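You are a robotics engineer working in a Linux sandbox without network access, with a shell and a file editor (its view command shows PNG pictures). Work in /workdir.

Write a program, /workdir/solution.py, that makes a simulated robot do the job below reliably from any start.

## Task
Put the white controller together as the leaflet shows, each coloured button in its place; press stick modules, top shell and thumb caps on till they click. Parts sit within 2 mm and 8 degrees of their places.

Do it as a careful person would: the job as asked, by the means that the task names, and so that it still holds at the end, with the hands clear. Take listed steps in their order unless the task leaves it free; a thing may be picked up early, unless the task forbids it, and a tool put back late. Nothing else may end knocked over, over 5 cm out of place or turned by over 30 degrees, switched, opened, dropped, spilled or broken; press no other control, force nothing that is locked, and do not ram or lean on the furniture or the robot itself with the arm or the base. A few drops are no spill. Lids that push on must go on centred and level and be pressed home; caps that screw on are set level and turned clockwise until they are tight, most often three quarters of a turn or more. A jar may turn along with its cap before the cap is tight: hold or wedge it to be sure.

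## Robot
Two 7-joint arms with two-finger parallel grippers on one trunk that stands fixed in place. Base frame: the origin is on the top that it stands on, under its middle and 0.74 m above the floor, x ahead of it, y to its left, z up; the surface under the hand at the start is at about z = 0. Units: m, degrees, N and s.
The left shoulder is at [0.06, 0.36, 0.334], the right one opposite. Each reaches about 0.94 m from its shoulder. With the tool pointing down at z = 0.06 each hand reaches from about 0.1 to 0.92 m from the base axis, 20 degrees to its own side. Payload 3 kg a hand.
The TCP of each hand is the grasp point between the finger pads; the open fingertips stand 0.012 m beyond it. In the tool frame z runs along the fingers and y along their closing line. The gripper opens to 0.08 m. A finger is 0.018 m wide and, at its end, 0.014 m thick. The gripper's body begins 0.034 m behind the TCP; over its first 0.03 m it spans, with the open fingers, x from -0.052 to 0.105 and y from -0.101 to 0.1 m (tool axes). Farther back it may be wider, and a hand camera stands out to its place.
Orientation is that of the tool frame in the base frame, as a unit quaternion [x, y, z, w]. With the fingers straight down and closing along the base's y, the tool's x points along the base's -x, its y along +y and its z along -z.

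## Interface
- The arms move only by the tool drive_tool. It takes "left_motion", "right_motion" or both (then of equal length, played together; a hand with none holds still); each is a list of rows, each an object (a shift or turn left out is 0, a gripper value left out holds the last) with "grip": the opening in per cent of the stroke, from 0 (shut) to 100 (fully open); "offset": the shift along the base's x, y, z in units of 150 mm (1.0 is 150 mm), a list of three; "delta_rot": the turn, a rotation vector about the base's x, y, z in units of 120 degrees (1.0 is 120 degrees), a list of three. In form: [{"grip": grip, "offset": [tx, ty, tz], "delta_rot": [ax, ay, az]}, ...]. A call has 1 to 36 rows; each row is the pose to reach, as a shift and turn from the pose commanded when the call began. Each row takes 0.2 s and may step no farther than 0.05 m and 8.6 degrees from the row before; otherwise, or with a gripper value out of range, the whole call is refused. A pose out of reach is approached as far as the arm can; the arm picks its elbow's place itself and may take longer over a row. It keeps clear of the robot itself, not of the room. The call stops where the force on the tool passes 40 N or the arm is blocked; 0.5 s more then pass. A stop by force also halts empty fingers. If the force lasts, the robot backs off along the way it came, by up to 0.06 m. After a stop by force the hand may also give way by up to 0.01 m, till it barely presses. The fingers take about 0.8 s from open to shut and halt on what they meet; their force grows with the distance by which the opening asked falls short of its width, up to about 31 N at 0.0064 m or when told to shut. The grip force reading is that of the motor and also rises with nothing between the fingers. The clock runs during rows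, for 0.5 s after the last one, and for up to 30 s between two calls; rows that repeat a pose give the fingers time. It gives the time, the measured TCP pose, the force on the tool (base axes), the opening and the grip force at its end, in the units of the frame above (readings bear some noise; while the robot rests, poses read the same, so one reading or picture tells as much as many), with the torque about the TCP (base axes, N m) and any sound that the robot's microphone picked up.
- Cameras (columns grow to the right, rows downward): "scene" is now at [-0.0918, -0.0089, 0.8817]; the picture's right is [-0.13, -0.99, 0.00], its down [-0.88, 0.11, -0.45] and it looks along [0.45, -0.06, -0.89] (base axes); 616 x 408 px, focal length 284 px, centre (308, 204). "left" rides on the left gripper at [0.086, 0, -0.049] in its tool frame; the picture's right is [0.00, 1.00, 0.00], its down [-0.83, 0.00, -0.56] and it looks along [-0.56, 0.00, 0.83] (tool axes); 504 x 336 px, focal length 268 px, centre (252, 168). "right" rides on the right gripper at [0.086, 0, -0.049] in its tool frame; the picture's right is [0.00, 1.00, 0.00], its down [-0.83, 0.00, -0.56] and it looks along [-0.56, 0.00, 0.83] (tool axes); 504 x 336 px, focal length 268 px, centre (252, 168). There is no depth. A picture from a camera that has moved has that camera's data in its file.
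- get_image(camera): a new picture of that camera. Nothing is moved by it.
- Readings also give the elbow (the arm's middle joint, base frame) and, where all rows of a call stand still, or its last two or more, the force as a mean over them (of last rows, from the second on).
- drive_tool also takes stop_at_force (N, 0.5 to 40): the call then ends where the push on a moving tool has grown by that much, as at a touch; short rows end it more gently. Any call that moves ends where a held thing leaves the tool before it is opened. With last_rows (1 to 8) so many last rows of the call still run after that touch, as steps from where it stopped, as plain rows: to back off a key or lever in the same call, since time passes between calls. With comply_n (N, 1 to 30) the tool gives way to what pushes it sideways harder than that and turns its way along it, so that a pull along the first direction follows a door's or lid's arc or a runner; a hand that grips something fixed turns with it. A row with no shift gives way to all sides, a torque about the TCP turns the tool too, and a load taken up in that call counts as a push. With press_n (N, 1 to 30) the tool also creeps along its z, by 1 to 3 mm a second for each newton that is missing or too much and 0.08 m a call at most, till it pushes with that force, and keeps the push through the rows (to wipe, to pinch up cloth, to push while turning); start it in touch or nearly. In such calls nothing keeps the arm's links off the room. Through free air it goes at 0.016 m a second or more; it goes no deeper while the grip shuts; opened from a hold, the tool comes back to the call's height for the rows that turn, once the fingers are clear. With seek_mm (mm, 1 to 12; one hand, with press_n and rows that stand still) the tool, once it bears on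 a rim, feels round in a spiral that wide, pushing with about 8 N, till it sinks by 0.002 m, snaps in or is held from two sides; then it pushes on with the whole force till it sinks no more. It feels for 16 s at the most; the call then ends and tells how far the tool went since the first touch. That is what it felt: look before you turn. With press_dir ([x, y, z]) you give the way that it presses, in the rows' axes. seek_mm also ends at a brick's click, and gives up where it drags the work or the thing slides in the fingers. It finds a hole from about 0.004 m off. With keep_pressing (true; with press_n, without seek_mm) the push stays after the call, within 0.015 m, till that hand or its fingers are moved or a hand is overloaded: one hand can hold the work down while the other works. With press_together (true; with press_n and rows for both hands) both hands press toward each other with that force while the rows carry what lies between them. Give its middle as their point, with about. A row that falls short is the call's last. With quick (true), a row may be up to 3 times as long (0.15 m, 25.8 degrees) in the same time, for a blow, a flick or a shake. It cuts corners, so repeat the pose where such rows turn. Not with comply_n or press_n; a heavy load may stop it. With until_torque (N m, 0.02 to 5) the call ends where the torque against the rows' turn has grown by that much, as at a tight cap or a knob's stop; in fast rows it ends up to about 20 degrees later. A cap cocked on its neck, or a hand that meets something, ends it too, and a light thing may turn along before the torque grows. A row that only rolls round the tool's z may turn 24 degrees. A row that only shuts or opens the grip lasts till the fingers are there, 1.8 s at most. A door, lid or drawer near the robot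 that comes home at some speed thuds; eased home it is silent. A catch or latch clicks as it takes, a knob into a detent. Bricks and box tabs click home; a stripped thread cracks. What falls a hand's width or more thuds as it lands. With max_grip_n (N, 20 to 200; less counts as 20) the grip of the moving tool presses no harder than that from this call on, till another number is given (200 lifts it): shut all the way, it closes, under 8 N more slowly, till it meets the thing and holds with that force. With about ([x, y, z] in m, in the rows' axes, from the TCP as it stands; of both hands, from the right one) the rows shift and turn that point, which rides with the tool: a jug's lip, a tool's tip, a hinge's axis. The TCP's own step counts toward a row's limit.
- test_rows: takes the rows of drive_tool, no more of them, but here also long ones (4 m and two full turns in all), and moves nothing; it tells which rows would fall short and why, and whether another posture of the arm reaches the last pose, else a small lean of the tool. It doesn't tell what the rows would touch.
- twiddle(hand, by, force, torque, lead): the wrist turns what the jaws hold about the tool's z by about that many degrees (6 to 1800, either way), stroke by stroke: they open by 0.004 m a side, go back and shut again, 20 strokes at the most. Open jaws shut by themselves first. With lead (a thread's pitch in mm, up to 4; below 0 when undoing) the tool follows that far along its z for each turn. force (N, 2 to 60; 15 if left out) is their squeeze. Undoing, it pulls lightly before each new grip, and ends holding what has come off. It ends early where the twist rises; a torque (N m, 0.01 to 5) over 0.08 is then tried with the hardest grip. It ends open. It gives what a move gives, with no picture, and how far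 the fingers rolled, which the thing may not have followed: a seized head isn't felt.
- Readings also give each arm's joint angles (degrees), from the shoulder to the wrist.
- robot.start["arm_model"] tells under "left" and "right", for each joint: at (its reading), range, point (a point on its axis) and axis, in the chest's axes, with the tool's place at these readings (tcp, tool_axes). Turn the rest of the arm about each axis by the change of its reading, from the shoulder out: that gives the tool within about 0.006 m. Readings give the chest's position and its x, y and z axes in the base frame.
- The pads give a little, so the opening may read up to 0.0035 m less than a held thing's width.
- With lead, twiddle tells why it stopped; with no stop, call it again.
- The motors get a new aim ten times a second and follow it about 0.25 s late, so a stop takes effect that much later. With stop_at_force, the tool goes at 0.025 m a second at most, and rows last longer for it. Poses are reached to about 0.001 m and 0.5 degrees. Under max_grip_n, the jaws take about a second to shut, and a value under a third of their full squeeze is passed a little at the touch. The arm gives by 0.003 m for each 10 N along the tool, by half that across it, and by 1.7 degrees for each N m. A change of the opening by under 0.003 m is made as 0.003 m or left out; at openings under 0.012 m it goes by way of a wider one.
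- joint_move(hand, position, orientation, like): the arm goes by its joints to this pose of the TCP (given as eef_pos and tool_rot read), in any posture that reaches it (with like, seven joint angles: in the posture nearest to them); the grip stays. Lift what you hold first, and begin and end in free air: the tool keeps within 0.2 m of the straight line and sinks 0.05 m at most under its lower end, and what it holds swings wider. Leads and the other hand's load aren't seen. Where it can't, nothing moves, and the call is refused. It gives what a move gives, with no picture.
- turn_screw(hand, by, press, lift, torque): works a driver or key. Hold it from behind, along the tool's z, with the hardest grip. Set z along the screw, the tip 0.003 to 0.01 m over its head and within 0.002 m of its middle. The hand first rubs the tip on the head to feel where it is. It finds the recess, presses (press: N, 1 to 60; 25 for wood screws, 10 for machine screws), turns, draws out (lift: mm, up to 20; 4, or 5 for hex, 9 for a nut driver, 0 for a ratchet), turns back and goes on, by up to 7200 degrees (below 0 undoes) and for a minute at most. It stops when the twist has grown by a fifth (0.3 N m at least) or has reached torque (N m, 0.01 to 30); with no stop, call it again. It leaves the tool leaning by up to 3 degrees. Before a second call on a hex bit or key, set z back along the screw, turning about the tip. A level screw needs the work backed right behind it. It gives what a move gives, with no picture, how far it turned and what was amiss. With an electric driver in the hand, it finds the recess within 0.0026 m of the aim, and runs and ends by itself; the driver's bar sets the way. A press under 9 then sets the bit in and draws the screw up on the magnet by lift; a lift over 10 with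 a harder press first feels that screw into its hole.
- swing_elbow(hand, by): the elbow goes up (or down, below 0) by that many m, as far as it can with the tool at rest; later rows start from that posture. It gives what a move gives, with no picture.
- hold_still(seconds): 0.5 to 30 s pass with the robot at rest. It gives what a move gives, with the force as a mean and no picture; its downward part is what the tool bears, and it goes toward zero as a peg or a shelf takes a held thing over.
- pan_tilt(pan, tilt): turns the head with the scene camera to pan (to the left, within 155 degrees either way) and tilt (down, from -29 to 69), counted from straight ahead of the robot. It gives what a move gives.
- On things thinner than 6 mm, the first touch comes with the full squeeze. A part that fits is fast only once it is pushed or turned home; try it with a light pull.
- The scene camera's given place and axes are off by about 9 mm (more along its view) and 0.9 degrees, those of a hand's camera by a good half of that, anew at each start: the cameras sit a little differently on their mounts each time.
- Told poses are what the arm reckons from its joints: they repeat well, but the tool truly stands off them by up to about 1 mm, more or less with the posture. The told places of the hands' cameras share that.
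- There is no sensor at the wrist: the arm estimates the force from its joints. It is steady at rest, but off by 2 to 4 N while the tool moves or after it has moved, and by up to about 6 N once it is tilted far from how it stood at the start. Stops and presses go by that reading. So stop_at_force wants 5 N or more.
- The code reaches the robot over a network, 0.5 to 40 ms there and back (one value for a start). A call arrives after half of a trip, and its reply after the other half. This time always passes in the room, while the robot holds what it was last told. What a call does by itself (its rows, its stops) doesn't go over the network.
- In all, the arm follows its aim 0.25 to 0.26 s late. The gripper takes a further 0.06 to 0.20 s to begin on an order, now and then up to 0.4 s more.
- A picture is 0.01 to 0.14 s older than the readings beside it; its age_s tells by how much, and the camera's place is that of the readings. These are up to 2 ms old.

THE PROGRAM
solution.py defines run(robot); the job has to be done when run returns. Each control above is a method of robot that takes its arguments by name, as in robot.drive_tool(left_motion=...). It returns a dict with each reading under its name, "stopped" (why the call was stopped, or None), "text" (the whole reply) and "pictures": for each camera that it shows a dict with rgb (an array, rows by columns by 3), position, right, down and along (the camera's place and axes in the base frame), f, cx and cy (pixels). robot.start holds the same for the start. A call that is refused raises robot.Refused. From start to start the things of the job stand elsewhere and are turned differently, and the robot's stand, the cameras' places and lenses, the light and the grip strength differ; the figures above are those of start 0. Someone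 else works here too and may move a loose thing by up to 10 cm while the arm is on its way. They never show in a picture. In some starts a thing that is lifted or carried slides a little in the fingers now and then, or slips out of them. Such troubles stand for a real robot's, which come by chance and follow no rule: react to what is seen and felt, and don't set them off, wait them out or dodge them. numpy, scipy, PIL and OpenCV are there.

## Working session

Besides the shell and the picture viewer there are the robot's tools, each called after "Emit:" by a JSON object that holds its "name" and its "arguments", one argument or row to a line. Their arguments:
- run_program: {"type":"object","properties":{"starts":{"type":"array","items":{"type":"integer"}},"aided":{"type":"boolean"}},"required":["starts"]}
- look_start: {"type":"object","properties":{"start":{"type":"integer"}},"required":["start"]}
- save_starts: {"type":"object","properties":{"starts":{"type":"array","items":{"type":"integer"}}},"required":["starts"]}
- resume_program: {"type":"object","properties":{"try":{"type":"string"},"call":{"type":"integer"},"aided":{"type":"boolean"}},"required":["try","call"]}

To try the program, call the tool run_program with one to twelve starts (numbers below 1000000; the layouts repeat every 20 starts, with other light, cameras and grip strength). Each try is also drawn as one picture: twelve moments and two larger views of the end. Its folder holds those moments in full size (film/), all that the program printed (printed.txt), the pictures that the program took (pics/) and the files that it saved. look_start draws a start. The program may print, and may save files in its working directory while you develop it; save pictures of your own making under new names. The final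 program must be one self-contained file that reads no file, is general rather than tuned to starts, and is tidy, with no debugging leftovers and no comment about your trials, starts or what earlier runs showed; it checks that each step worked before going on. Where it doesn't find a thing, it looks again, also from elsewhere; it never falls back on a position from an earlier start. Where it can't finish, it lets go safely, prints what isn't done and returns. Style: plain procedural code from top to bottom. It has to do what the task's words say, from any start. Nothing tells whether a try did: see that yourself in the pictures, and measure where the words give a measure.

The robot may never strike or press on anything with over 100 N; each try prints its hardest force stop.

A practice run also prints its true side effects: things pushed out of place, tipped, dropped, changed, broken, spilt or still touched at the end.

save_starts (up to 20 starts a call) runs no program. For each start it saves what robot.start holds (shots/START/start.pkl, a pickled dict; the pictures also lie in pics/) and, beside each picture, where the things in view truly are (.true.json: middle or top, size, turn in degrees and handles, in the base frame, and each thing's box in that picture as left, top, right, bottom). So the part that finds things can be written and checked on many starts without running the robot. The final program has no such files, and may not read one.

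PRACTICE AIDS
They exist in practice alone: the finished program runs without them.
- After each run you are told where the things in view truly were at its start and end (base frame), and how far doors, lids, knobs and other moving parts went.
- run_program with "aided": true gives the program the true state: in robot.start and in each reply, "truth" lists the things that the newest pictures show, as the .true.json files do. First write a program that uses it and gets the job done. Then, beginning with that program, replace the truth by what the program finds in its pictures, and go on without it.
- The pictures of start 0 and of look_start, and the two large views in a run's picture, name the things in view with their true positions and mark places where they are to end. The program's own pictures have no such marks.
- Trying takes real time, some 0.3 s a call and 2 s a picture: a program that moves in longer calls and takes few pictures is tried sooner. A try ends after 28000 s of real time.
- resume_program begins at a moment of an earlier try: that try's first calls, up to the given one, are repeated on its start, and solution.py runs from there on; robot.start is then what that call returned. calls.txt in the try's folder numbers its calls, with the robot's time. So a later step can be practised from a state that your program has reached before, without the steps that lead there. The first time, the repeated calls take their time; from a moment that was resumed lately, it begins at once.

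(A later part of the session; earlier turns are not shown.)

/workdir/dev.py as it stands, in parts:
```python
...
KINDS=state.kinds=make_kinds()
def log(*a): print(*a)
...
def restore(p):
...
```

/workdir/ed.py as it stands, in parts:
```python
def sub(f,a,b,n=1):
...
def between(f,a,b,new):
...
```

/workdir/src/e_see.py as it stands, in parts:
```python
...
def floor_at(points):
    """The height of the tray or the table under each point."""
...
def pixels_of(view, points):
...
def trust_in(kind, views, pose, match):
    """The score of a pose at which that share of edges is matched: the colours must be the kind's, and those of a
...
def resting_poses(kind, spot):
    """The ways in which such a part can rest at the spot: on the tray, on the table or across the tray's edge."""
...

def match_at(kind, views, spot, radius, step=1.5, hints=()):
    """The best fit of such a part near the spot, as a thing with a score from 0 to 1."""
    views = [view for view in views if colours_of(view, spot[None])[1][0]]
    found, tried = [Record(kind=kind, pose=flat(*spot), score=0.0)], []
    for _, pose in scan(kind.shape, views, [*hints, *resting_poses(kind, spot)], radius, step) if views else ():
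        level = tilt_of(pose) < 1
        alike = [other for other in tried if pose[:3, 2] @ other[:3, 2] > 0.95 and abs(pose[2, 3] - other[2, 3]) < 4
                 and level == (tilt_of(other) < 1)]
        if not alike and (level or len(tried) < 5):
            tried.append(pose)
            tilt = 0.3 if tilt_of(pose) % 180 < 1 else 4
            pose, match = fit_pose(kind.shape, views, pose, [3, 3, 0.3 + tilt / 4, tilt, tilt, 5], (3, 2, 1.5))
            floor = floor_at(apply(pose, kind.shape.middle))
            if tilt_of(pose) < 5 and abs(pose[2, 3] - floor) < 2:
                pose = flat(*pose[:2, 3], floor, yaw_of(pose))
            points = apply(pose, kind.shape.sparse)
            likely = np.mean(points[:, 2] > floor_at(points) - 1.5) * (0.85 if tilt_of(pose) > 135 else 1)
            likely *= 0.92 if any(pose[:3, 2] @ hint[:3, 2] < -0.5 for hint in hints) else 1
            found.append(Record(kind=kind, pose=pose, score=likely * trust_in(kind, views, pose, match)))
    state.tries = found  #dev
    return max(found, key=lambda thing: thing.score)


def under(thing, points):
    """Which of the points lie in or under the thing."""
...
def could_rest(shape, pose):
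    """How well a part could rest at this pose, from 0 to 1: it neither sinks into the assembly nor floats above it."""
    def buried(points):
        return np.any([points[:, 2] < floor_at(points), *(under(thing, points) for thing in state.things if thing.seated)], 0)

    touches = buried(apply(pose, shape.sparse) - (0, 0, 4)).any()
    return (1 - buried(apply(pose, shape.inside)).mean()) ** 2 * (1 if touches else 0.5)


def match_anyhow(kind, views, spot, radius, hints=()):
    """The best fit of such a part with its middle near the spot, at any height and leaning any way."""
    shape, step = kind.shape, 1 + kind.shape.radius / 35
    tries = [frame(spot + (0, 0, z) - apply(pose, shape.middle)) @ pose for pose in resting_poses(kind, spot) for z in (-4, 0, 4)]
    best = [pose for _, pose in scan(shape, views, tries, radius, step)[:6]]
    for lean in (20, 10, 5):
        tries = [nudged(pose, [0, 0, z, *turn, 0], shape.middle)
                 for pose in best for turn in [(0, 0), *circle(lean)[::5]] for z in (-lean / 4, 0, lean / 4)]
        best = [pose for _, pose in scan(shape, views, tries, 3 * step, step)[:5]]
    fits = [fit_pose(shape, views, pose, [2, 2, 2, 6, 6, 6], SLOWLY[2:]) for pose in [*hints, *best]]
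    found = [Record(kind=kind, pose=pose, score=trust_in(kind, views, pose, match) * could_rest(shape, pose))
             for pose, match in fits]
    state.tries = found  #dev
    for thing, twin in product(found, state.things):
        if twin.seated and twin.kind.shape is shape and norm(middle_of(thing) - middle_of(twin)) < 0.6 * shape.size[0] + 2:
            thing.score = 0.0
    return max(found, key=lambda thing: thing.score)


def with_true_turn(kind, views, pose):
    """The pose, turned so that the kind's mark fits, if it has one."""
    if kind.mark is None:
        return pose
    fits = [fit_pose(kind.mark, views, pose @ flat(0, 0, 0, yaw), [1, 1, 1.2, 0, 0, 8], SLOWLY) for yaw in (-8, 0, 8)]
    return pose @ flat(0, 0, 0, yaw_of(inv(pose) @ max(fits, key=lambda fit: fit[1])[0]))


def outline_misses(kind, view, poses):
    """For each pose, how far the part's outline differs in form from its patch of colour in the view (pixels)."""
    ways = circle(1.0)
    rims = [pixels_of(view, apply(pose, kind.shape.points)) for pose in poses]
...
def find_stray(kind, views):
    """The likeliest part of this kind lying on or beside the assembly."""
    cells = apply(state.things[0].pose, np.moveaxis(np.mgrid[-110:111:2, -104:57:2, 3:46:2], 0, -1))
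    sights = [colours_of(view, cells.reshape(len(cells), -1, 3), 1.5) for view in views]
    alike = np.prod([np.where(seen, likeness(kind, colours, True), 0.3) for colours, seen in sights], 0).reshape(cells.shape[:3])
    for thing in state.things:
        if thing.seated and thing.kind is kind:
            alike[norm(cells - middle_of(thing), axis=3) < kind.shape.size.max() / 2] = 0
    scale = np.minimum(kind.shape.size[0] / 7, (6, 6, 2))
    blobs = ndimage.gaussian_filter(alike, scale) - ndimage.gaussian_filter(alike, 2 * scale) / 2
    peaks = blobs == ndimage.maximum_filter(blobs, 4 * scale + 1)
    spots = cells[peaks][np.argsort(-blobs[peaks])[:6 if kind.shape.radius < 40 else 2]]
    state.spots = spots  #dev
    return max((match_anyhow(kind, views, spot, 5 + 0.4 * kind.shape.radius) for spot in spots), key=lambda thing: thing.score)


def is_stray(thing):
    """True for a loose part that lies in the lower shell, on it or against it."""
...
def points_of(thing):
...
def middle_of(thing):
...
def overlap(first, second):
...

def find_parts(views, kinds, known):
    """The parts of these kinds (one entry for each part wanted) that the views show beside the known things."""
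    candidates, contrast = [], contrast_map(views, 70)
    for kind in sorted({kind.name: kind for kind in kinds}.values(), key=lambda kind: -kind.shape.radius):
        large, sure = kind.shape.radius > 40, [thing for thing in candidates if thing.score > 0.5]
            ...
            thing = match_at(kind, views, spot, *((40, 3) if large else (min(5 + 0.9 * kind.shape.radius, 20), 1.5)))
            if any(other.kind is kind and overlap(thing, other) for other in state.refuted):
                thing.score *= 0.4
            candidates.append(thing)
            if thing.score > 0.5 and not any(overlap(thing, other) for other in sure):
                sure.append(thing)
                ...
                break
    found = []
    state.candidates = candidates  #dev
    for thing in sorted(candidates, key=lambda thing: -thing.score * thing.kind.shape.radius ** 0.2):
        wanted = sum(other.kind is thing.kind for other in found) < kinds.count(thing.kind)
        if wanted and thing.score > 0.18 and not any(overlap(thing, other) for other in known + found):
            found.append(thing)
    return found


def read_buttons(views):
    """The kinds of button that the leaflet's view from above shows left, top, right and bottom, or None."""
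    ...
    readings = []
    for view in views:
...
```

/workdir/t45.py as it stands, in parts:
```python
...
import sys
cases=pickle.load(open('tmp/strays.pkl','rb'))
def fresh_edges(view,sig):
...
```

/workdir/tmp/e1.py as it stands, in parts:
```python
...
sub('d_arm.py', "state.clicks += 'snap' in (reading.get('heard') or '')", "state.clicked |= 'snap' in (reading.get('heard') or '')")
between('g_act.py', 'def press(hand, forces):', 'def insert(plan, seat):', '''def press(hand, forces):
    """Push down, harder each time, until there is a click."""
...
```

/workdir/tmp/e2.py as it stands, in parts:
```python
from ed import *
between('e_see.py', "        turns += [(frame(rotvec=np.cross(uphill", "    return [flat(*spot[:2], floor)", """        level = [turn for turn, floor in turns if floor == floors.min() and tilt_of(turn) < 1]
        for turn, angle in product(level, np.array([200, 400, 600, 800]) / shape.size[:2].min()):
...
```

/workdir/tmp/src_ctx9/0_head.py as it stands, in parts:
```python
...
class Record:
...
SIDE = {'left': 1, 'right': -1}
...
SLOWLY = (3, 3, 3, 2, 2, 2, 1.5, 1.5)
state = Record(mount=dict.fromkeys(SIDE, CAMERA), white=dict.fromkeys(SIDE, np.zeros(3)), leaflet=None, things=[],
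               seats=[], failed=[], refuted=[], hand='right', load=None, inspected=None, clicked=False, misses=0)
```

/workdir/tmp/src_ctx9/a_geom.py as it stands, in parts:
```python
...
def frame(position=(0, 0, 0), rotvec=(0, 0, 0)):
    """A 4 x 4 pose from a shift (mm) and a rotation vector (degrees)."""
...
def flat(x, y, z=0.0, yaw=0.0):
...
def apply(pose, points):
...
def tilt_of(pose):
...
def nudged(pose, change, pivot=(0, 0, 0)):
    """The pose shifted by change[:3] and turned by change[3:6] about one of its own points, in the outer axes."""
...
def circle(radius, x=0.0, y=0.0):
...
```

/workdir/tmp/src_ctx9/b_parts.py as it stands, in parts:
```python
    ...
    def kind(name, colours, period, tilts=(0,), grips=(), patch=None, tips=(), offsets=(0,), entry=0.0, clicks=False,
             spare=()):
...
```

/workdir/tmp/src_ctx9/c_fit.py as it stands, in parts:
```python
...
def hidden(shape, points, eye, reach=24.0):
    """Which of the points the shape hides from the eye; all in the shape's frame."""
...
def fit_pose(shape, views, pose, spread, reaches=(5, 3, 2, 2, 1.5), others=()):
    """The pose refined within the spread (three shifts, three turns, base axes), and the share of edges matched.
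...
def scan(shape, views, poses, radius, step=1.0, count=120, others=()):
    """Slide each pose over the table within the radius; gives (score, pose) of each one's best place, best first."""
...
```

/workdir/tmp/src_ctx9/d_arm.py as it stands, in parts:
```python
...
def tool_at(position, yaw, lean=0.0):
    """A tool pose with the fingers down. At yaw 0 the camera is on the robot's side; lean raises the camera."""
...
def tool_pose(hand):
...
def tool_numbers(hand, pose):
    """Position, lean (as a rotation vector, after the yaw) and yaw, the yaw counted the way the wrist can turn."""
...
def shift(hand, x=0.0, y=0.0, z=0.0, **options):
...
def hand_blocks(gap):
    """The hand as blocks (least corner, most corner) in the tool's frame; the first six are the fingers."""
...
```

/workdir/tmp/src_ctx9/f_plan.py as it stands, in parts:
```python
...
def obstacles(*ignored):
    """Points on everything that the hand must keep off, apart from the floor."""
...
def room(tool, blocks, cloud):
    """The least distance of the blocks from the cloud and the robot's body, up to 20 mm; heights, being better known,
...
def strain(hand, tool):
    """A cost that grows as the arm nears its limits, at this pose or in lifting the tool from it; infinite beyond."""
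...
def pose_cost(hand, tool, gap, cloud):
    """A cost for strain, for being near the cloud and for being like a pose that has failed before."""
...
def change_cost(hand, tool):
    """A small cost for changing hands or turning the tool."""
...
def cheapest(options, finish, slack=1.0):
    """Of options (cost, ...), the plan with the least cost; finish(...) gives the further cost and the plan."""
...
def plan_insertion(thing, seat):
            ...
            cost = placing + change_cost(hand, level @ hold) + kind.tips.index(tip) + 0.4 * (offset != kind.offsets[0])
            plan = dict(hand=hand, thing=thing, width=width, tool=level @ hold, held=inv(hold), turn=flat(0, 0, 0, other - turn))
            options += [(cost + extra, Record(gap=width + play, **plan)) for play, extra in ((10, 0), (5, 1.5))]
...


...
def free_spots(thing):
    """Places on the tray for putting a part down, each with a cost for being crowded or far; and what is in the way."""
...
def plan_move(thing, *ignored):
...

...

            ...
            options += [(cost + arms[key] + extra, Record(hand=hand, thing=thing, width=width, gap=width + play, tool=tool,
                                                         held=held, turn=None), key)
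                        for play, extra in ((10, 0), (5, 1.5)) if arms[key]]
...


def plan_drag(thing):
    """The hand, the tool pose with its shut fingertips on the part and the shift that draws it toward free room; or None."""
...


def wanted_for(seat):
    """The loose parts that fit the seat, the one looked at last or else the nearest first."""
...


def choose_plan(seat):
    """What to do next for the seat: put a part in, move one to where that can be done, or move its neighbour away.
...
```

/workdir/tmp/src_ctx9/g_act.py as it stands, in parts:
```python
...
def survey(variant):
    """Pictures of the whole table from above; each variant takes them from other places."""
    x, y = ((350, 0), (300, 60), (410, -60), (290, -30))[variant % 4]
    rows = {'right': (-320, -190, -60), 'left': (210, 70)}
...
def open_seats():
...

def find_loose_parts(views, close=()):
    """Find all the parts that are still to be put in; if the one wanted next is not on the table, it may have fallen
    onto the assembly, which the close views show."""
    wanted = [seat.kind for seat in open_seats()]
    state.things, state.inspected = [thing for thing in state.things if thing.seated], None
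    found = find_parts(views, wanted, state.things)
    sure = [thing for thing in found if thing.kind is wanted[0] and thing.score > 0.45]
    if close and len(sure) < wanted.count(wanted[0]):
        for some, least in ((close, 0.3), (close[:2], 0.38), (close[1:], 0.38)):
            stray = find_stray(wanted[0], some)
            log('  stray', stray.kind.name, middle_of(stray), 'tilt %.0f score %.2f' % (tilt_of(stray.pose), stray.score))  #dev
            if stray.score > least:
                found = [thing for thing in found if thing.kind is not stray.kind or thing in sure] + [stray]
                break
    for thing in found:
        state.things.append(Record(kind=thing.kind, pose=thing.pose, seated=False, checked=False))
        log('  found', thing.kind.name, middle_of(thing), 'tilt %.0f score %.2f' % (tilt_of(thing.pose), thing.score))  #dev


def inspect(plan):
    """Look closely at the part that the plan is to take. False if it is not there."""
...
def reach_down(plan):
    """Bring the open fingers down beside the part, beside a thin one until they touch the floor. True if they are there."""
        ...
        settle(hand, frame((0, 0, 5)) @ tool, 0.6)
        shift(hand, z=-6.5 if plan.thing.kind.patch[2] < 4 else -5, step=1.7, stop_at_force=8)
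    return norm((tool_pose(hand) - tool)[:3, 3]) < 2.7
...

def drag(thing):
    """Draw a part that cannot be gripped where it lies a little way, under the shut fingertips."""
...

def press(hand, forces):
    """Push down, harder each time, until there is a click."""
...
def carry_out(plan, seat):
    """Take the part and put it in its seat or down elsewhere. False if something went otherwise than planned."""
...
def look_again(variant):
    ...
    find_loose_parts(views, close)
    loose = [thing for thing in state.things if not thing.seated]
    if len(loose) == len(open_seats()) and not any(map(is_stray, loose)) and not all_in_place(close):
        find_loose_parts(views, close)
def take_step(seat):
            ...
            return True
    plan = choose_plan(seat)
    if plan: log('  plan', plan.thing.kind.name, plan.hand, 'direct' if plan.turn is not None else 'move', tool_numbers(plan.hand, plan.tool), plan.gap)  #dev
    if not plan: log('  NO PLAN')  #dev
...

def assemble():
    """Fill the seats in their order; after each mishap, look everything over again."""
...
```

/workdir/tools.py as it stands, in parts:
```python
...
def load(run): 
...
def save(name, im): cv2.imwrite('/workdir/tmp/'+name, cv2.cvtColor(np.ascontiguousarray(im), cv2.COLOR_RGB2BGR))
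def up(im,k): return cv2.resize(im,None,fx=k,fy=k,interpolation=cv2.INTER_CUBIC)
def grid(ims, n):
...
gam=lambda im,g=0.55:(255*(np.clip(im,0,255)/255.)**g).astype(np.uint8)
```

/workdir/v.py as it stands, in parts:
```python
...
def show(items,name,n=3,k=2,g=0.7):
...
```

```bash
cd /workdir && rm tmp/spots.pkl && python - <<'E'
from ed import *
between('e_see.py','def match_anyhow(','def with_true_turn','''def match_anyhow(kind, views, spot, radius, hints=()):
    """The best fit of such a part with its middle near the spot, at any height and leaning any way."""
    shape, step = kind.shape, 1 + kind.shape.radius / 35
    turns = resting_poses(kind, spot)
    if len(kind.tilts) > 1:
        turns += [flat(0, 0, 0, yaw) @ frame(rotvec=(0, tilt, 0)) @ flat(0, 0, 0, roll)
                  for yaw in range(0, 360, 30) for tilt in (45, 135) for roll in range(0, min(kind.period, 90), 45)]
    tries = [frame(spot + (0, 0, z) - apply(turn, shape.middle)) @ turn for turn in turns for z in (-4, 0, 4)]
    scanned = [pose for _, pose in scan(shape, views, tries, radius, step)[:40]]
    best = [pose for k, pose in enumerate(scanned) if not any(much_alike(shape, pose, other) for other in scanned[:k])][:8]
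    for lean in (20, 10, 5):
        leans = [[nudged(pose, [0, 0, z, *turn, 0], shape.middle) for turn in [(0, 0), *circle(lean)[::5]]
                  for z in (-lean / 4, 0, lean / 4)] for pose in best]
        scanned = sorted((scan(shape, views, tries, 3 * step, step)[0] for tries in leans), key=lambda item: -item[0])
        best = [pose for _, pose in scanned[:-1] or scanned]
    fits = [fit_pose(shape, views, pose, [2, 2, 2, 6, 6, 6], SLOWLY[2:]) for pose in [*hints, *best]]
    found = [Record(kind=kind, pose=pose, score=trust_in(kind, views, pose, match) * could_rest(shape, pose))
             for pose, match in fits]
    state.tries = found  #dev
    for thing, twin in product(found, state.things):
        if twin.seated and twin.kind.shape is shape and norm(middle_of(thing) - middle_of(twin)) < 0.6 * shape.size[0] + 2:
            thing.score = 0.0
    return max(found, key=lambda thing: thing.score)


def much_alike(shape, first, second):
    return norm(apply(first - second, shape.middle)) < 0.4 * shape.radius + 2 and first[:3, 2] @ second[:3, 2] > 0.9


''')
sub('e_see.py','''[:6 if kind.shape.radius < 40 else 2]]
    state.spots = spots  #dev
    return max((match_anyhow(kind, views, spot, 5 + 0.4 * kind.shape.radius) for spot in spots), key=lambda thing: thing.score)
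''','''[:9 if kind.shape.radius < 40 else 2]]
    state.spots = spots  #dev
    best = max((match_anyhow(kind, views, spot, 5 + 0.6 * kind.shape.radius) for spot in spots), key=lambda thing: thing.score)
    return match_anyhow(kind, views, middle_of(best), 0.7 * kind.shape.radius, [best.pose])
''')
sub('e_see.py','''*(under(thing, points) for thing in state.things if thing.seated)], 0)''','''*(under(thing, points) for thing in others)], 0)''')
sub('e_see.py','''    touches = buried(''','''    others = [thing for thing in state.things if thing.seated or thing.kind.shape is not shape]
    touches = buried(''')
E
B="10 19 22 24 26 31 32 33 34 43 49 56 58 66 68 69 82 86 87 88 90 91 98 105 110 114 9 70"; (python t43.py 0 $B > tmp/a.txt & python t43.py 1 $B > tmp/b.txt; wait); sort -n tmp/a.txt tmp/b.txt | cut -c1-150
```

```text
  9 028_start12 7 cap           uvz [ 13. -11.  41.] t29 | BAD 0.34 d5 t166 | spot #0 d2 | at truth 0.32 d4 t161 24s
 10 028_start12 8 cap           uvz [ 14. -13.  41.] t22 | BAD 0.30 d69 t80 | spot #0 d4 | at truth 0.38 d4 t165 21s
 19 028_start15 4 motor         uvz [ 55. -49.  17.] t68 | ok  0.56 d1 t67 | spot #0 d7 55s
 22 028_start15 8 motor         uvz [ 55. -51.  17.] t65 | ok  0.52 d1 t65 | spot #0 d9 48s
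 24 028_start15 12 motor         uvz [ 54. -50.  17.] t64 | ok  0.54 d1 t64 | spot #0 d9 49s
 26 028_start16 3 cap           uvz [-21. -37.   9.] t16 | ok  0.33 d1 t26 | spot #0 d20 19s
 31 028_start17 5 button pad    uvz [43.  3. 19.] t0 | ok  0.53 d1 t0 | spot #1 d1 30s
 32 028_start17 6 button pad    uvz [42.  5. 19.] t0 | ok  0.56 d0 t0 | spot #6 d6 30s
 33 028_start17 7 button pad    uvz [43.  4. 19.] t0 | ok  0.56 d0 t0 | spot #7 d5 29s
 34 028_start17 10 button pad    uvz [ 80. -14.  12.] t32 | ok  0.46 d1 t32 | spot #1 d4 32s
 43 028_start4 2 board         uvz [ 3. 49.  8.] t16 | ok  0.64 d0 t16 | spot #0 d40 21s
 49 029_start1 3 button pad    uvz [74. 19. 12.] t39 | ok  0.64 d1 t38 | spot #1 d7 21s
 56 029_start10 9 module        uvz [ 13. -55.   8.] t90 | ok  0.46 d0 t89 | spot #8 d7 24s
 58 029_start10 11 module        uvz [ 11. -55.   8.] t90 | ok  0.44 d1 t88 | spot #7 d7 23s
 66 029_start18 0 board         uvz [26. 33. 13.] t33 | ok  0.47 d1 t33 | spot #1 d45 25s
 68 029_start18 6 direction pad uvz [-48. -31.  24.] t40 | BAD 0.26 d132 t141 | spot #0 d29 | at truth 0.58 d1 t39 29s
 69 029_start18 7 direction pad uvz [-49. -30.  24.] t40 | ok  0.40 d2 t40 | spot #1 d2 31s
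 70 029_start18 15 direction pad uvz [-60. -26.  18.] t70 | ok  0.33 d1 t67 | spot #1 d5 30s
 82 029_start23 2 motor         uvz [ 55. -88.  10.] t90 | BAD 0.17 d139 t41 | spot #0 d41 | at truth 0.51 d1 t90 50s
 86 029_start35 6 module        uvz [ 49. -30.  12.] t133 | ok  0.69 d1 t134 | spot #3 d9 25s
 87 029_start35 7 module        uvz [ 49. -29.  12.] t133 | ok  0.62 d1 t133 | spot #0 d8 22s
 88 029_start35 8 module        uvz [ 48. -28.  17.] t71 | ok  0.61 d1 t70 | spot #7 d4 26s
 90 029_start36 2 module        uvz [-26. -52.   8.] t90 | BAD 0.32 d117 t147 | spot #5 d75 | at truth 0.60 d1 t90 26s
 91 029_start36 3 module        uvz [-26. -52.   8.] t90 | ok  0.41 d2 t92 | spot #5 d11 26s
 98 029_start7 10 top shell     uvz [-104.   35.   20.] t7 | BAD 0.04 d120 t10 | spot #0 d63 | at truth 0.56 d0 t7 50s
105 029_start9 6 board         uvz [-27.  32.  13.] t32 | ok  0.61 d1 t33 | spot #0 d42 23s
110 031_start58 1 battery       uvz [  2. -39.  12.] t37 | BAD 0.11 d85 t25 | spot #0 d9 | at truth 0.45 d5 t20 10s
114 031_start58 6 motor         uvz [79. 29. 12.] t0 | ok  0.47 d1 t1 | spot #0 d9 44s
```

```bash
cd /workdir && python - <<'E'
from ed import *
sub('e_see.py','''    if len(kind.tilts) > 1:
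''','''    if shape.radius < 40:
''')
sub('e_see.py','''for roll in range(0, min(kind.period, 90), 45)]''','''for roll in range(0, kind.period, max(45, kind.period // 4))]''')
sub('e_see.py','''    return (1 - buried(apply(pose, shape.inside)).mean()) ** 2 * (1 if touches else 0.5)''','''    return (1 - buried(apply(pose, shape.inside)).mean()) ** 2 * (1 if touches else 0.5) * (0.85 if tilt_of(pose) > 135 else 1)''')
E
cp -r src tmp/src_t43 ; (python t43.py 0 > tmp/a.txt & python t43.py 1 > tmp/b.txt; wait) > /dev/null 2>&1 &
sleep 20; echo started
```

```text
started
```

```bash
cd /workdir && python - <<'E'
from ed import *
between('f_plan.py','def plan_drag(','def wanted_for','''def plan_push(thing):
    """A stroke with which the shut fingers push the part toward free room, or None."""
    def finish(plan):
        stroke = [frame(share * plan.way) @ plan.tool for share in (0.25, 0.5, 0.75, 1)]
        cost = pose_cost(plan.hand, plan.tool, 0, np.vstack([cloud, points]))
        return cost < np.inf and (cost + max(pose_cost(plan.hand, pose, 0, cloud) for pose in stroke)) / 2 or np.inf, plan

    points, cloud, clutter, options = points_of(thing), obstacles(thing), free_spots(thing)[1], []
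    for yaw in range(0, 360, 20):
        along, local = flat(*middle_of(thing)[:2], 0, yaw), inv(thing.pose)
        way = 30 * along[:3, 0]
        blocking = hidden(thing.kind.shape, apply(local, cloud), apply(local, -1e4 * way), 30.0).sum()
        crowding = 15 - np.minimum(clutter.query((points + way)[:, :2])[0], 15).mean()
        cost = 4 * np.log1p(blocking) + crowding / 2 + (state.base[2, 3] - floor_at(points + way)).mean()
        x, y, z = apply(inv(along), points).T
        tips = np.arange(z.max() - 2, z.min() + 0.8, -1.0)
        for hand, tip, aside, (turn, half) in product(SIDE, tips, (0, 7, -7), ((180, 9), (90, 14), (-90, 14))):
            met = (z > tip) & (abs(y - aside) < 23 - half)
            if met.any() and z[met].max() - tip > 1.9:
                tool = along @ tool_at((x[met].min() - half - 2.5, aside, tip + 12), turn)
                extra = 12 / (z[met].max() - tip) + abs(aside) / 4 + change_cost(hand, tool)
                options.append((cost + extra, Record(hand=hand, thing=thing, gap=0, tool=tool, way=way)))
    return cheapest(options, finish)[1]


''')
sub('f_plan.py',"turn=flat(0, 0, 0, other - turn))","turn=flat(0, 0, 0, other - turn), way=None)")
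sub('f_plan.py',"held=held, turn=None), key)","held=held, turn=None, way=None), key)")
between('g_act.py','def drag(','def press(','''def push(plan):
    """Push a part that cannot be gripped where it lies a little way aside."""
    log('  PUSH', tool_numbers(plan.hand, plan.tool), plan.way)  #dev
    if reach_down(plan):
        shift(plan.hand, *plan.way, step=2, stop_at_force=7)
        shift(plan.hand, *-plan.way / 15, 1)
    state.failed.append((plan.hand, plan.tool))
    state.misses = 1
    shift(plan.hand, z=25, step=8)


''')
sub('g_act.py',"shift(plan.hand, *-plan.way / 15, 1)","shift(plan.hand, *-plan.way[:2] / 15, 1)")
sub('g_act.py',"z=-6.5 if plan.thing.kind.patch[2] < 4 else -5,","z=-6.5 if plan.thing.kind.patch[2] < 4 or plan.way is not None else -5,")
between('g_act.py','    plan = choose_plan(seat)\n','def assemble','''    plan = state.misses < 3 and choose_plan(seat) or next(filter(None, map(plan_push, wanted_for(seat))), None)
    if plan: log('  plan', plan.thing.kind.name, plan.hand, 'push' if plan.way is not None else 'direct' if plan.turn is not None else 'move', tool_numbers(plan.hand, plan.tool), plan.gap)  #dev
    if not plan:
        log('  NO PLAN')  #dev
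        state.refuted, state.misses = state.refuted + wanted_for(seat), 0
    elif state.inspected is not plan.thing or plan.hand != state.hand:
        return inspect(plan)
    elif plan.way is None:
        return carry_out(plan, seat)
    else:
        push(plan)
    return False


''')
between('g_act.py','def find_loose_parts(','def inspect(','''def find_loose_parts(views, close=()):
    """Find all the parts that are still to be put in; if the one wanted next is not clearly on the table, it may have
    fallen onto the assembly, which the close views show."""
    wanted, seated = [seat.kind for seat in open_seats()], [thing for thing in state.things if thing.seated]
    found = find_parts(views, wanted, seated)
    state.things, state.inspected = seated + found, None
    for some, share in ((close, 1), (close[:2], 0.8), (close[1:], 0.8)):
        if some and sum(thing.kind is wanted[0] and thing.score > 0.42 for thing in found) < wanted.count(wanted[0]):
            stray = find_stray(wanted[0], some)
            log('  stray', stray.kind.name, middle_of(stray), 'tilt %.0f score %.2f' % (tilt_of(stray.pose), stray.score))  #dev
            if stray.score * share > 0.28:
                stray.score *= share * doubt_of(stray)
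                others = [thing for thing in found if thing.kind is not stray.kind]
                found = others + best_apart([thing for thing in found if thing not in others] + [stray], wanted, [])
                state.things = seated + found
    for thing in found: log('  found', thing.kind.name, middle_of(thing), 'tilt %.0f score %.2f' % (tilt_of(thing.pose), thing.score))  #dev


''')
sub('e_see.py','''            if any(other.kind is kind and overlap(thing, other) for other in state.refuted):
                thing.score *= 0.4
''','''            thing.score *= doubt_of(thing)
''')
between('e_see.py','    found = []\n    state.candidates','def read_buttons','''    state.candidates = candidates  #dev
    return best_apart([thing for thing in candidates if thing.score > 0.18], kinds, known)


''')
sub('e_see.py','def find_parts(','''def doubt_of(thing):
    """A factor on the score of a find at a place where there has proved to be no such part."""
    return 0.4 if any(other.kind is thing.kind and overlap(thing, other) for other in state.refuted) else 1.0


def best_apart(candidates, kinds, known):
    """The best of the candidates, no more of a kind than are wanted, that overlap neither each other nor known things."""
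    found = []
    for thing in sorted(candidates, key=lambda thing: -thing.score * thing.kind.shape.radius ** 0.2):
        wanted = sum(other.kind is thing.kind for other in found) < kinds.count(thing.kind)
        if wanted and not any(overlap(thing, other) for other in known + found):
            found.append(thing)
    return found


def find_parts(''')
sub('e_see.py','def match_at(','''def loose(kind, pose, score):
    """A part as it is found; the score tells how surely, from 0 to 1."""
    return Record(kind=kind, pose=pose, score=score, seated=False, checked=False)


def match_at(''')
sub('e_see.py','''"""The best fit of such a part near the spot, as a thing with a score from 0 to 1."""''','''"""The best fit of such a part at rest near the spot."""''')
sub('e_see.py',"[Record(kind=kind, pose=flat(*spot), score=0.0)]","[loose(kind, flat(*spot), 0.0)]")
sub('e_see.py',"Record(kind=kind, pose=pose, score=likely * trust_in(kind, views, pose, match))","loose(kind, pose, likely * trust_in(kind, views, pose, match))")
sub('e_see.py',"""[Record(kind=kind, pose=pose, score=trust_in(kind, views, pose, match) * could_rest(shape, pose))
             for pose, match in fits]""","[loose(kind, pose, trust_in(kind, views, pose, match) * could_rest(shape, pose)) for pose, match in fits]")
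sub('e_see.py',"""    best = max((match_anyhow(kind, views, spot, 5 + 0.6 * kind.shape.radius) for spot in spots), key=lambda thing: thing.score)
""","""    found = [match_anyhow(kind, views, spot, 5 + 0.6 * kind.shape.radius) for spot in spots]
    best = max(found, key=lambda thing: thing.score * doubt_of(thing))
""")
sub('g_act.py',"(410, -60)","(385, -60)")
sub('g_act.py',"""    loose = [thing for thing in state.things if not thing.seated]
    if len(loose) == len(open_seats()) and not any(map(is_stray, loose))""","""    found = [thing for thing in state.things if not thing.seated]
    if len(found) == len(open_seats()) and not any(map(is_stray, found))""")
E
grep -n "loose" src/*.py | grep -v "def \|find_loose\|\"\"\"" | cut -c1-150
cat > t47.py <<'E'
from dev import *
import sys
cases=pickle.load(open('tmp/strays.pkl','rb')); ims=[]
for i in map(int,sys.argv[1:]):
    c=cases[i]; V=[restore(p) for p in c['ps']]; kind=KINDS[c['kind']]; T=1000*np.array(c['truth']['centre'])
    state.things=[t for t in state.things if t.seated or t.kind is not kind and not is_stray(t)]
    f=match_anyhow(kind,V,T,3); state.things.append(f); seat=open_seats()[0]
    t0=time.time(); plan=choose_plan(seat); t1=time.time(); p=plan_push(f)
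    B=inv(state.things[0].pose)
    print(i,c['kind'],apply(B,middle_of(f)),'t%.0f'%tilt_of(f.pose),'grip',plan and (plan.thing.kind.name,plan.hand),'%.0fs'%(t1-t0),'push',p and (p.hand,apply(B,p.tool[:3,3])-[0,0,12],B[:3,:3]@p.way),'%.0fs'%(time.time()-t1),flush=True)
    v=V[1]; im=up(gam(v.rgb,0.6),3).copy()
    def line(a,b,col): cv2.line(im,*[tuple((pixels_of(v,np.array([q]))[0]*3+1).astype(int).tolist()) for q in (a,b)],col,2)
    if p:
        q=[apply(p.tool,(x,y,12)) for x,y in ((-9,-14),(9,-14),(9,14),(-9,14))]
        for k in range(4): line(q[k],q[k-1],(255,0,0))
        line(apply(p.tool,(0,0,12)),apply(p.tool,(0,0,12))+p.way,(255,255,0))
    im=np.pad(im,((240,240),(240,240),(0,0))); x,y=(pixels_of(v,T[None])[0]*3).astype(int)+240
    im=im[y-220:y+220,x-220:x+220][::-1,::-1].copy(); cv2.putText(im,str(i),(5,20),0,0.6,(255,255,0),2); ims.append(im)
save('v.png',grid(ims,4))
E
python - <<'E'
import pickle
for i,c in enumerate(pickle.load(open('/workdir/tmp/strays.pkl','rb'))):
    if c['dir'][5:] in('029_start22','029_start9','031_start58','029_start10','028_start16','028_start3','026_start1'): print(i,c['dir'][5:],c['kind'],c['truth']['tilt'],end='; ')
E
```

```text
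src/c_fit.py:80:    loose, sights = np.flatnonzero(spread > 0), []
src/c_fit.py:87:                         for k in loose]
src/c_fit.py:93:        step = robust_step(slopes, offsets, clears, reach * np.array([1, 0.6, 0.4, 0.3]), values[loose], spread[loose])
src/c_fit.py:94:        values[loose] += step
src/e_see.py:144:    found, tried = [loose(kind, flat(*spot), 0.0)], []
src/e_see.py:159:            found.append(loose(kind, pose, likely * trust_in(kind, views, pose, match)))
src/e_see.py:196:    found = [loose(kind, pose, trust_in(kind, views, pose, match) * could_rest(shape, pose)) for pose, match in fits]
0 026_start1 battery 29; 1 026_start1 battery 29; 26 028_start16 cap 16; 27 028_start16 cap 17; 28 028_start16 cap 0; 29 028_start16 cap 0; 39 028_start3 battery 0; 40 028_start3 battery 0; 53 029_start10 motor 0; 54 029_start10 module 90; 55 029_start10 module 90; 56 029_start10 module 90; 57 029_start10 module 90; 58 029_start10 module 90; 59 029_start10 module 90; 60 029_start10 teal button 90; 61 029_start10 teal button 90; 62 029_start10 purple button 0; 63 029_start10 orange button 90; 72 029_start22 battery 0; 73 029_start22 motor 90; 74 029_start22 motor 90; 75 029_start22 motor 90; 76 029_start22 motor 90; 77 029_start22 motor 90; 78 029_start22 motor 90; 79 029_start22 direction pad 0; 80 029_start22 top shell 0; 101 029_start9 battery 33; 102 029_start9 battery 33; 103 029_start9 battery 20; 104 029_start9 motor 73; 105 029_start9 board 32; 106 029_start9 board 32; 107 029_start9 orange button 90; 108 029_start9 cap 0; 109 031_start58 battery 37; 110 031_start58 battery 37; 111 031_start58 battery 24; 112 031_start58 battery 18; 113 031_start58 battery 17; 114 031_start58 motor 0; 
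```

```bash
cd /workdir && sed -i 's/\bloose\b, sights/free, sights/; s/for k in loose\]/for k in free]/; s/values\[loose\], spread\[loose\]/values[free], spread[free]/; s/values\[loose\] += step/values[free] += step/' src/c_fit.py && timeout 570 python t47.py 0 26 54 74 86 88 90 68 101 105 109 22
```

```text
0 battery [ -6.24 -41.76  10.02] t29 grip None 20s push ('right', array([-25.66,  -8.39,  14.83]), array([ 10.14, -28.24,   0.  ])) 24s
26 cap [-20.67 -36.77   9.52] t24 grip None 97s push None 168s
54 module [ 19.85 -47.48   7.72] t90 grip None 103s push ('right', array([ -7.25, -52.22,   0.77]), array([29.55,  5.17,  0.  ])) 97s
```

View /workdir/tmp/v.png

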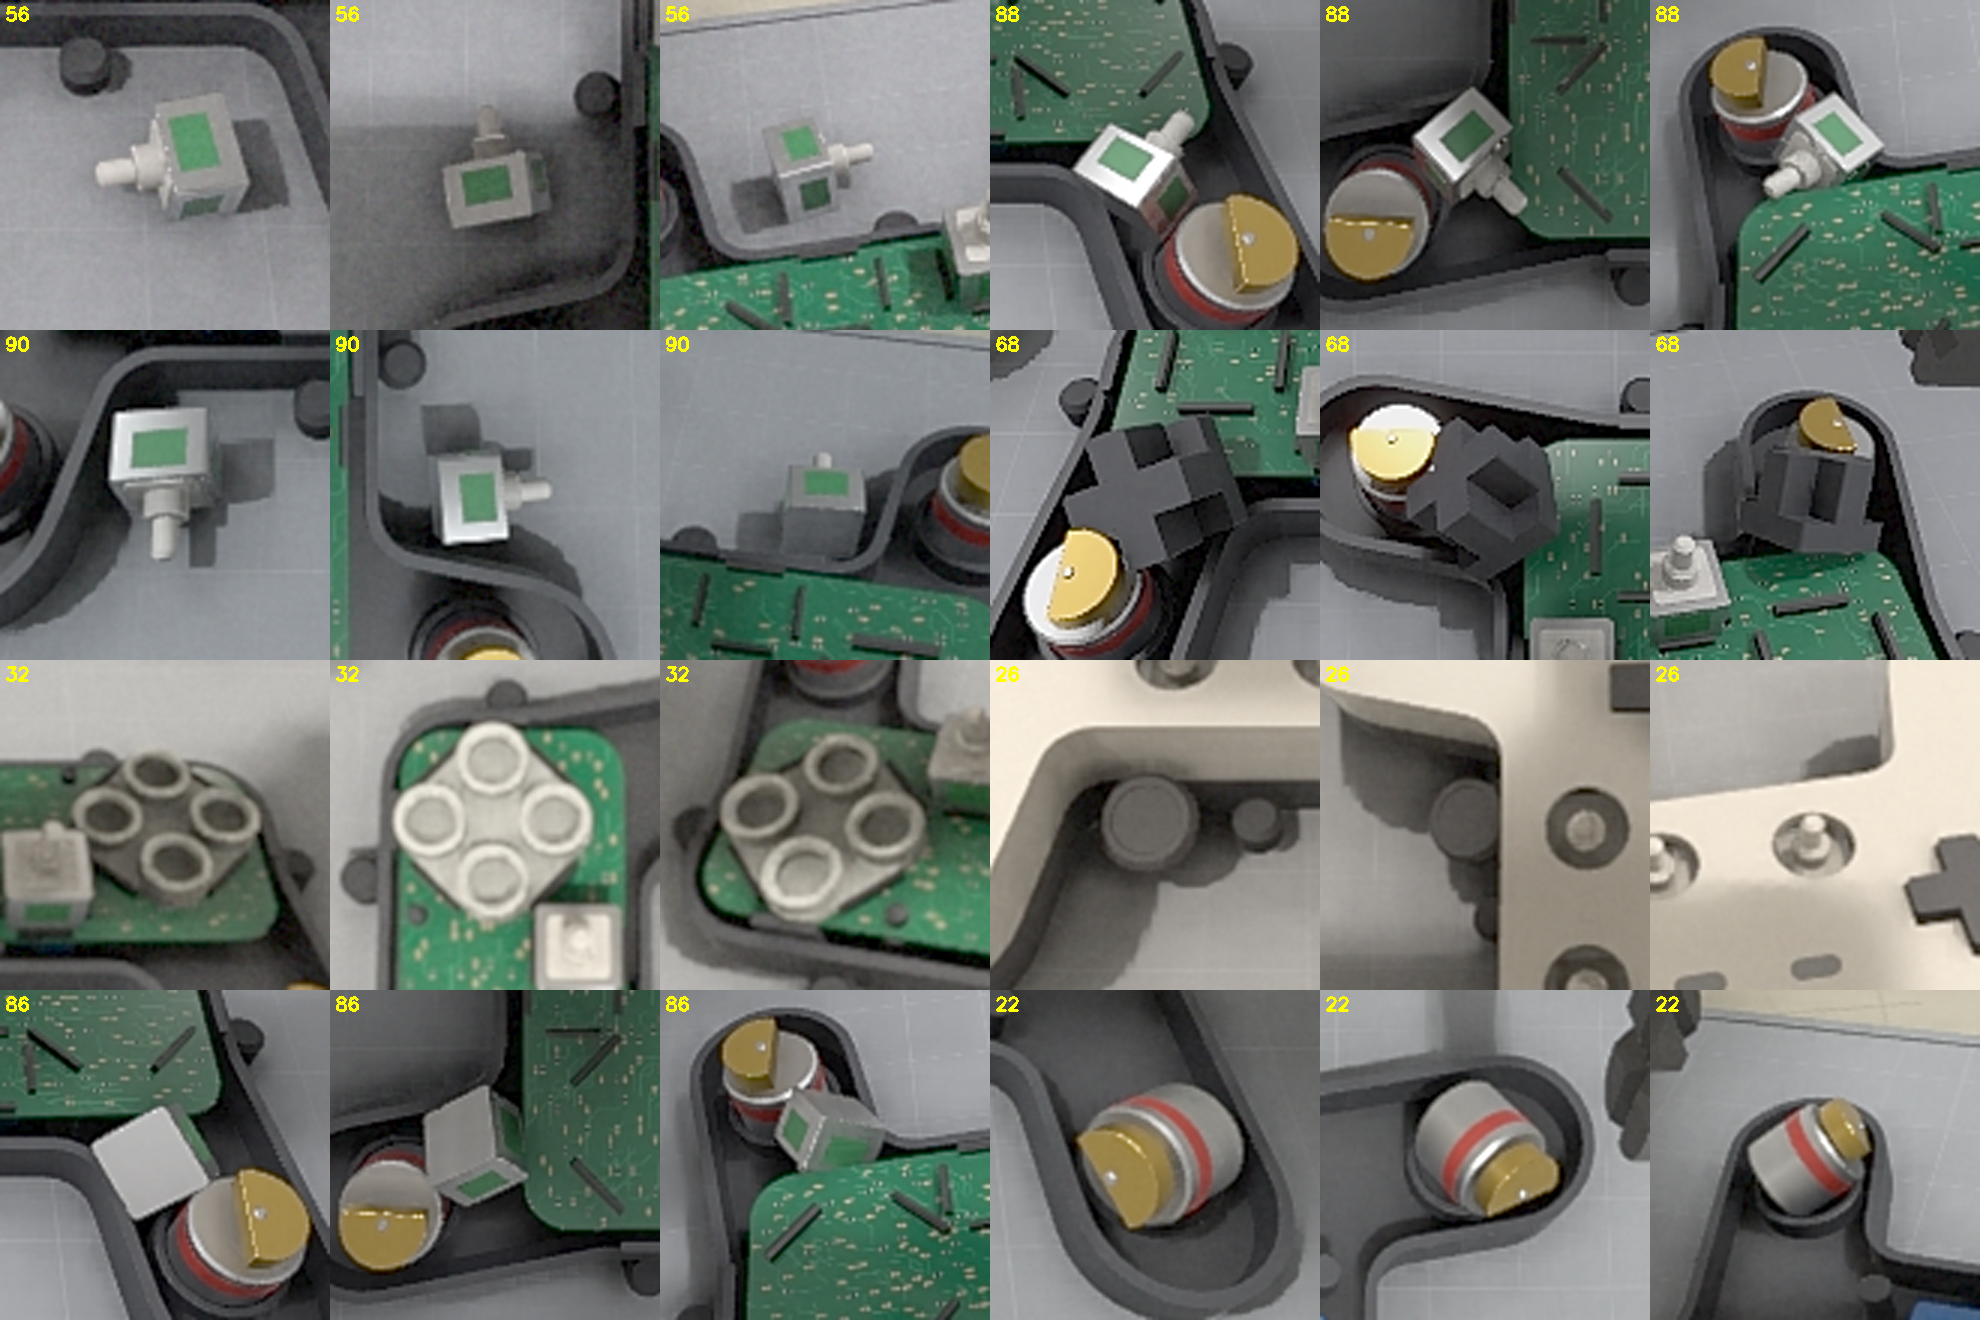

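```bash
cd /workdir && python - <<'E'
from ed import *
between('f_plan.py','def plan_push(','def wanted_for','''def finger_behind(points, cloud, aside, length, half):
    """The lowest place from which a fingertip of that length and half width can push the points along x without
    meeting the cloud: the x of its face and the height of its end. None if there is no such place."""
    x, y, z = (points - (0, aside, 0)).T
    lane = cloud[abs(cloud[:, 1] - aside) < half + 1]
    for tip in np.arange(z.min() + 1, z[abs(y) < half - 2].max(initial=0) - 2, 0.5):
        face = x[(z > tip) & (abs(y) < half)].min() - 1.5
        if not ((lane[:, 0] > face - length - 0.8) & (lane[:, 0] < face + 30) & (lane[:, 2] > tip - 0.6)).any():
            return face, tip
    return None


def plan_push(thing):
    """A stroke with which one finger moves the part toward free room, from behind it or else on top of it; or None."""
    def finish(plan):
        poses = (frame(share * plan.way) @ plan.tool for share in (0, 0.33, 0.67, 1))
        costs = [pose_cost(plan.hand, pose, plan.gap, cloud) for pose in poses]
        return np.mean(costs) / 2 if room(plan.tool, hand_blocks(plan.gap), points) > 0 else np.inf, plan

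    points, cloud, clutter, options = points_of(thing), obstacles(thing), free_spots(thing)[1], []
    fingers = [(turn, 14, 9, 35, 0) for turn in (90, -90)] + [(180, 18, 7, -9, across) for across in (42, -42)]
    for yaw in range(0, 360, 20):
        along, local = flat(*middle_of(thing)[:2], 0, yaw), inv(thing.pose)
        way, own, others = 30 * along[:3, 0], apply(inv(along), points), apply(inv(along), cloud)
        blocking = hidden(thing.kind.shape, apply(local, cloud), apply(local, -1e4 * way), 30.0).sum()
        crowding = 15 - np.minimum(clutter.query((points + way)[:, :2])[0], 15).mean()
        cost = 4 * np.log1p(blocking) + crowding / 2 + (state.base[2, 3] - floor_at(points + way)).mean()
        top = own[norm(own[:, :2], axis=1) < 17, 2].max(initial=middle_of(thing)[2]) + 0.5
        for (turn, length, half, ahead, across), aside in product(fingers, (0, 4, -4, 8, -8)):
            behind = finger_behind(own, others, aside, length, half)
            face, tip = behind or (length / 2 + 3, top)
            tool = along @ tool_at((face + ahead, aside + across, tip + 12), turn)
            extra = abs(aside) / 4 + (10 / (own[:, 2].max() - tip) if behind else 12)
            options += [(cost + extra + change_cost(hand, tool), Record(hand=hand, thing=thing, gap=70, tool=tool, way=way,
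                                                                       on_top=not behind))
                        for hand in SIDE if strain(hand, tool) < np.inf]
    return cheapest(options, finish)[1]


''')
between('g_act.py','def push(','def press(','''def push(plan):
    """Move a part that cannot be gripped where it lies a little way aside."""
    hand = plan.hand
    log('  PUSH', tool_numbers(plan.hand, plan.tool), plan.way, plan.on_top)  #dev
    if reach_down(plan):
        shift(hand, *plan.way, step=2, **{'press_n': 6} if plan.on_top else {'stop_at_force': 7})
        state.aim[hand] = tool_pose(hand)
        shift(hand, *-plan.way[:2] / 20, 1.5)
    state.failed.append((hand, plan.tool))
    state.misses = 1
    shift(hand, z=25, step=8)


''')
s=open('t47.py').read()
s=s.replace("plan=choose_plan(seat)","plan=None if i in (0,26,54) else choose_plan(seat)").replace("B[:3,:3]@p.way)","B[:3,:3]@p.way,p.on_top)")
s=s.replace("""        q=[apply(p.tool,(x,y,12)) for x,y in ((-9,-14),(9,-14),(9,14),(-9,14))]
        for k in range(4): line(q[k],q[k-1],(255,0,0))
""","""      for sg in (1,-1):
        q=[apply(p.tool,(x,sg*y,12)) for x,y in ((-9,35),(9,35),(9,49),(-9,49))]
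        for k in range(4): line(q[k],q[k-1],(255,0,0))
""").replace("        line(apply(p.tool,(0,0,12)),apply(p.tool,(0,0,12))+p.way,(255,255,0))","        line(np.mean(q,0),np.mean(q,0)+p.way,(255,255,0))").replace("plan=None if i in (0,26,54) else choose_plan(seat)","plan=None")
open('t47.py','w').write(s)
E
wc -l tmp/a.txt tmp/b.txt; rm -f tmp/v.png; timeout 560 python t47.py 0 26 54 74 86 88 90 68 101 105 109 22
```

```text
  12 tmp/a.txt
  12 tmp/b.txt
  24 total
0 battery [ -6.24 -41.76  10.02] t29 grip None 0s push ('right', array([ -6.34, -63.85,  17.2 ]), array([ -0.13, -30.  ,   0.  ]), False) 3s
26 cap [-20.67 -36.77   9.52] t24 grip None 0s push ('right', array([-20.82, -81.77,  19.92]), array([ -0.09, -30.  ,   0.  ]), True) 2s
54 module [ 19.85 -47.48   7.72] t90 grip None 0s push ('right', array([  2.19, -57.64,  13.58]), array([-26.  , -14.97,   0.  ]), False) 2s
74 motor [ 25.73 -50.87   9.52] t92 grip None 0s push ('left', array([  9.17, -60.62,  13.36]), array([-25.85, -15.22,   0.  ]), False) 3s
86 module [ 49.47 -30.    11.8 ] t134 grip None 0s push ('right', array([ 25.93, -43.72,  16.45]), array([-25.91, -15.11,   0.  ]), False) 2s
88 module [ 48.39 -28.21  17.47] t70 grip None 0s push ('right', array([ 28.76, -39.63,  16.48]), array([-25.93, -15.09,   0.  ]), False) 2s
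90 module [-25.32 -51.89   7.74] t90 grip None 0s push ('left', array([-12.34, -67.01,  13.68]), array([ 19.54, -22.77,   0.  ]), False) 2s
68 direction pad [-48.23 -30.3   23.83] t39 grip None 0s push ('right', array([-32.91, -39.08,  16.74]), array([ 26.03, -14.92,   0.  ]), False) 3s
101 battery [ -0.   -40.27  11.22] t32 grip None 0s push ('left', array([  0.  , -63.01,  17.26]), array([  0., -30.,   0.]), False) 3s
105 board [-26.72  33.23  13.42] t33 grip None 0s push ('left', array([24.52, 15.18, 20.21]), array([-10.24,  28.2 ,   0.  ]), False) 2s
109 battery [  1.05 -40.07  11.37] t37 grip None 0s push ('left', array([  1.34, -63.8 ,  17.44]), array([  0.36, -30.  ,   0.  ]), False) 2s
22 motor [ 54.04 -52.29  16.71] t64 grip None 0s push ('left', array([ 36.21, -55.73,  13.55]), array([-29.46,  -5.68,   0.  ]), False) 2s
```

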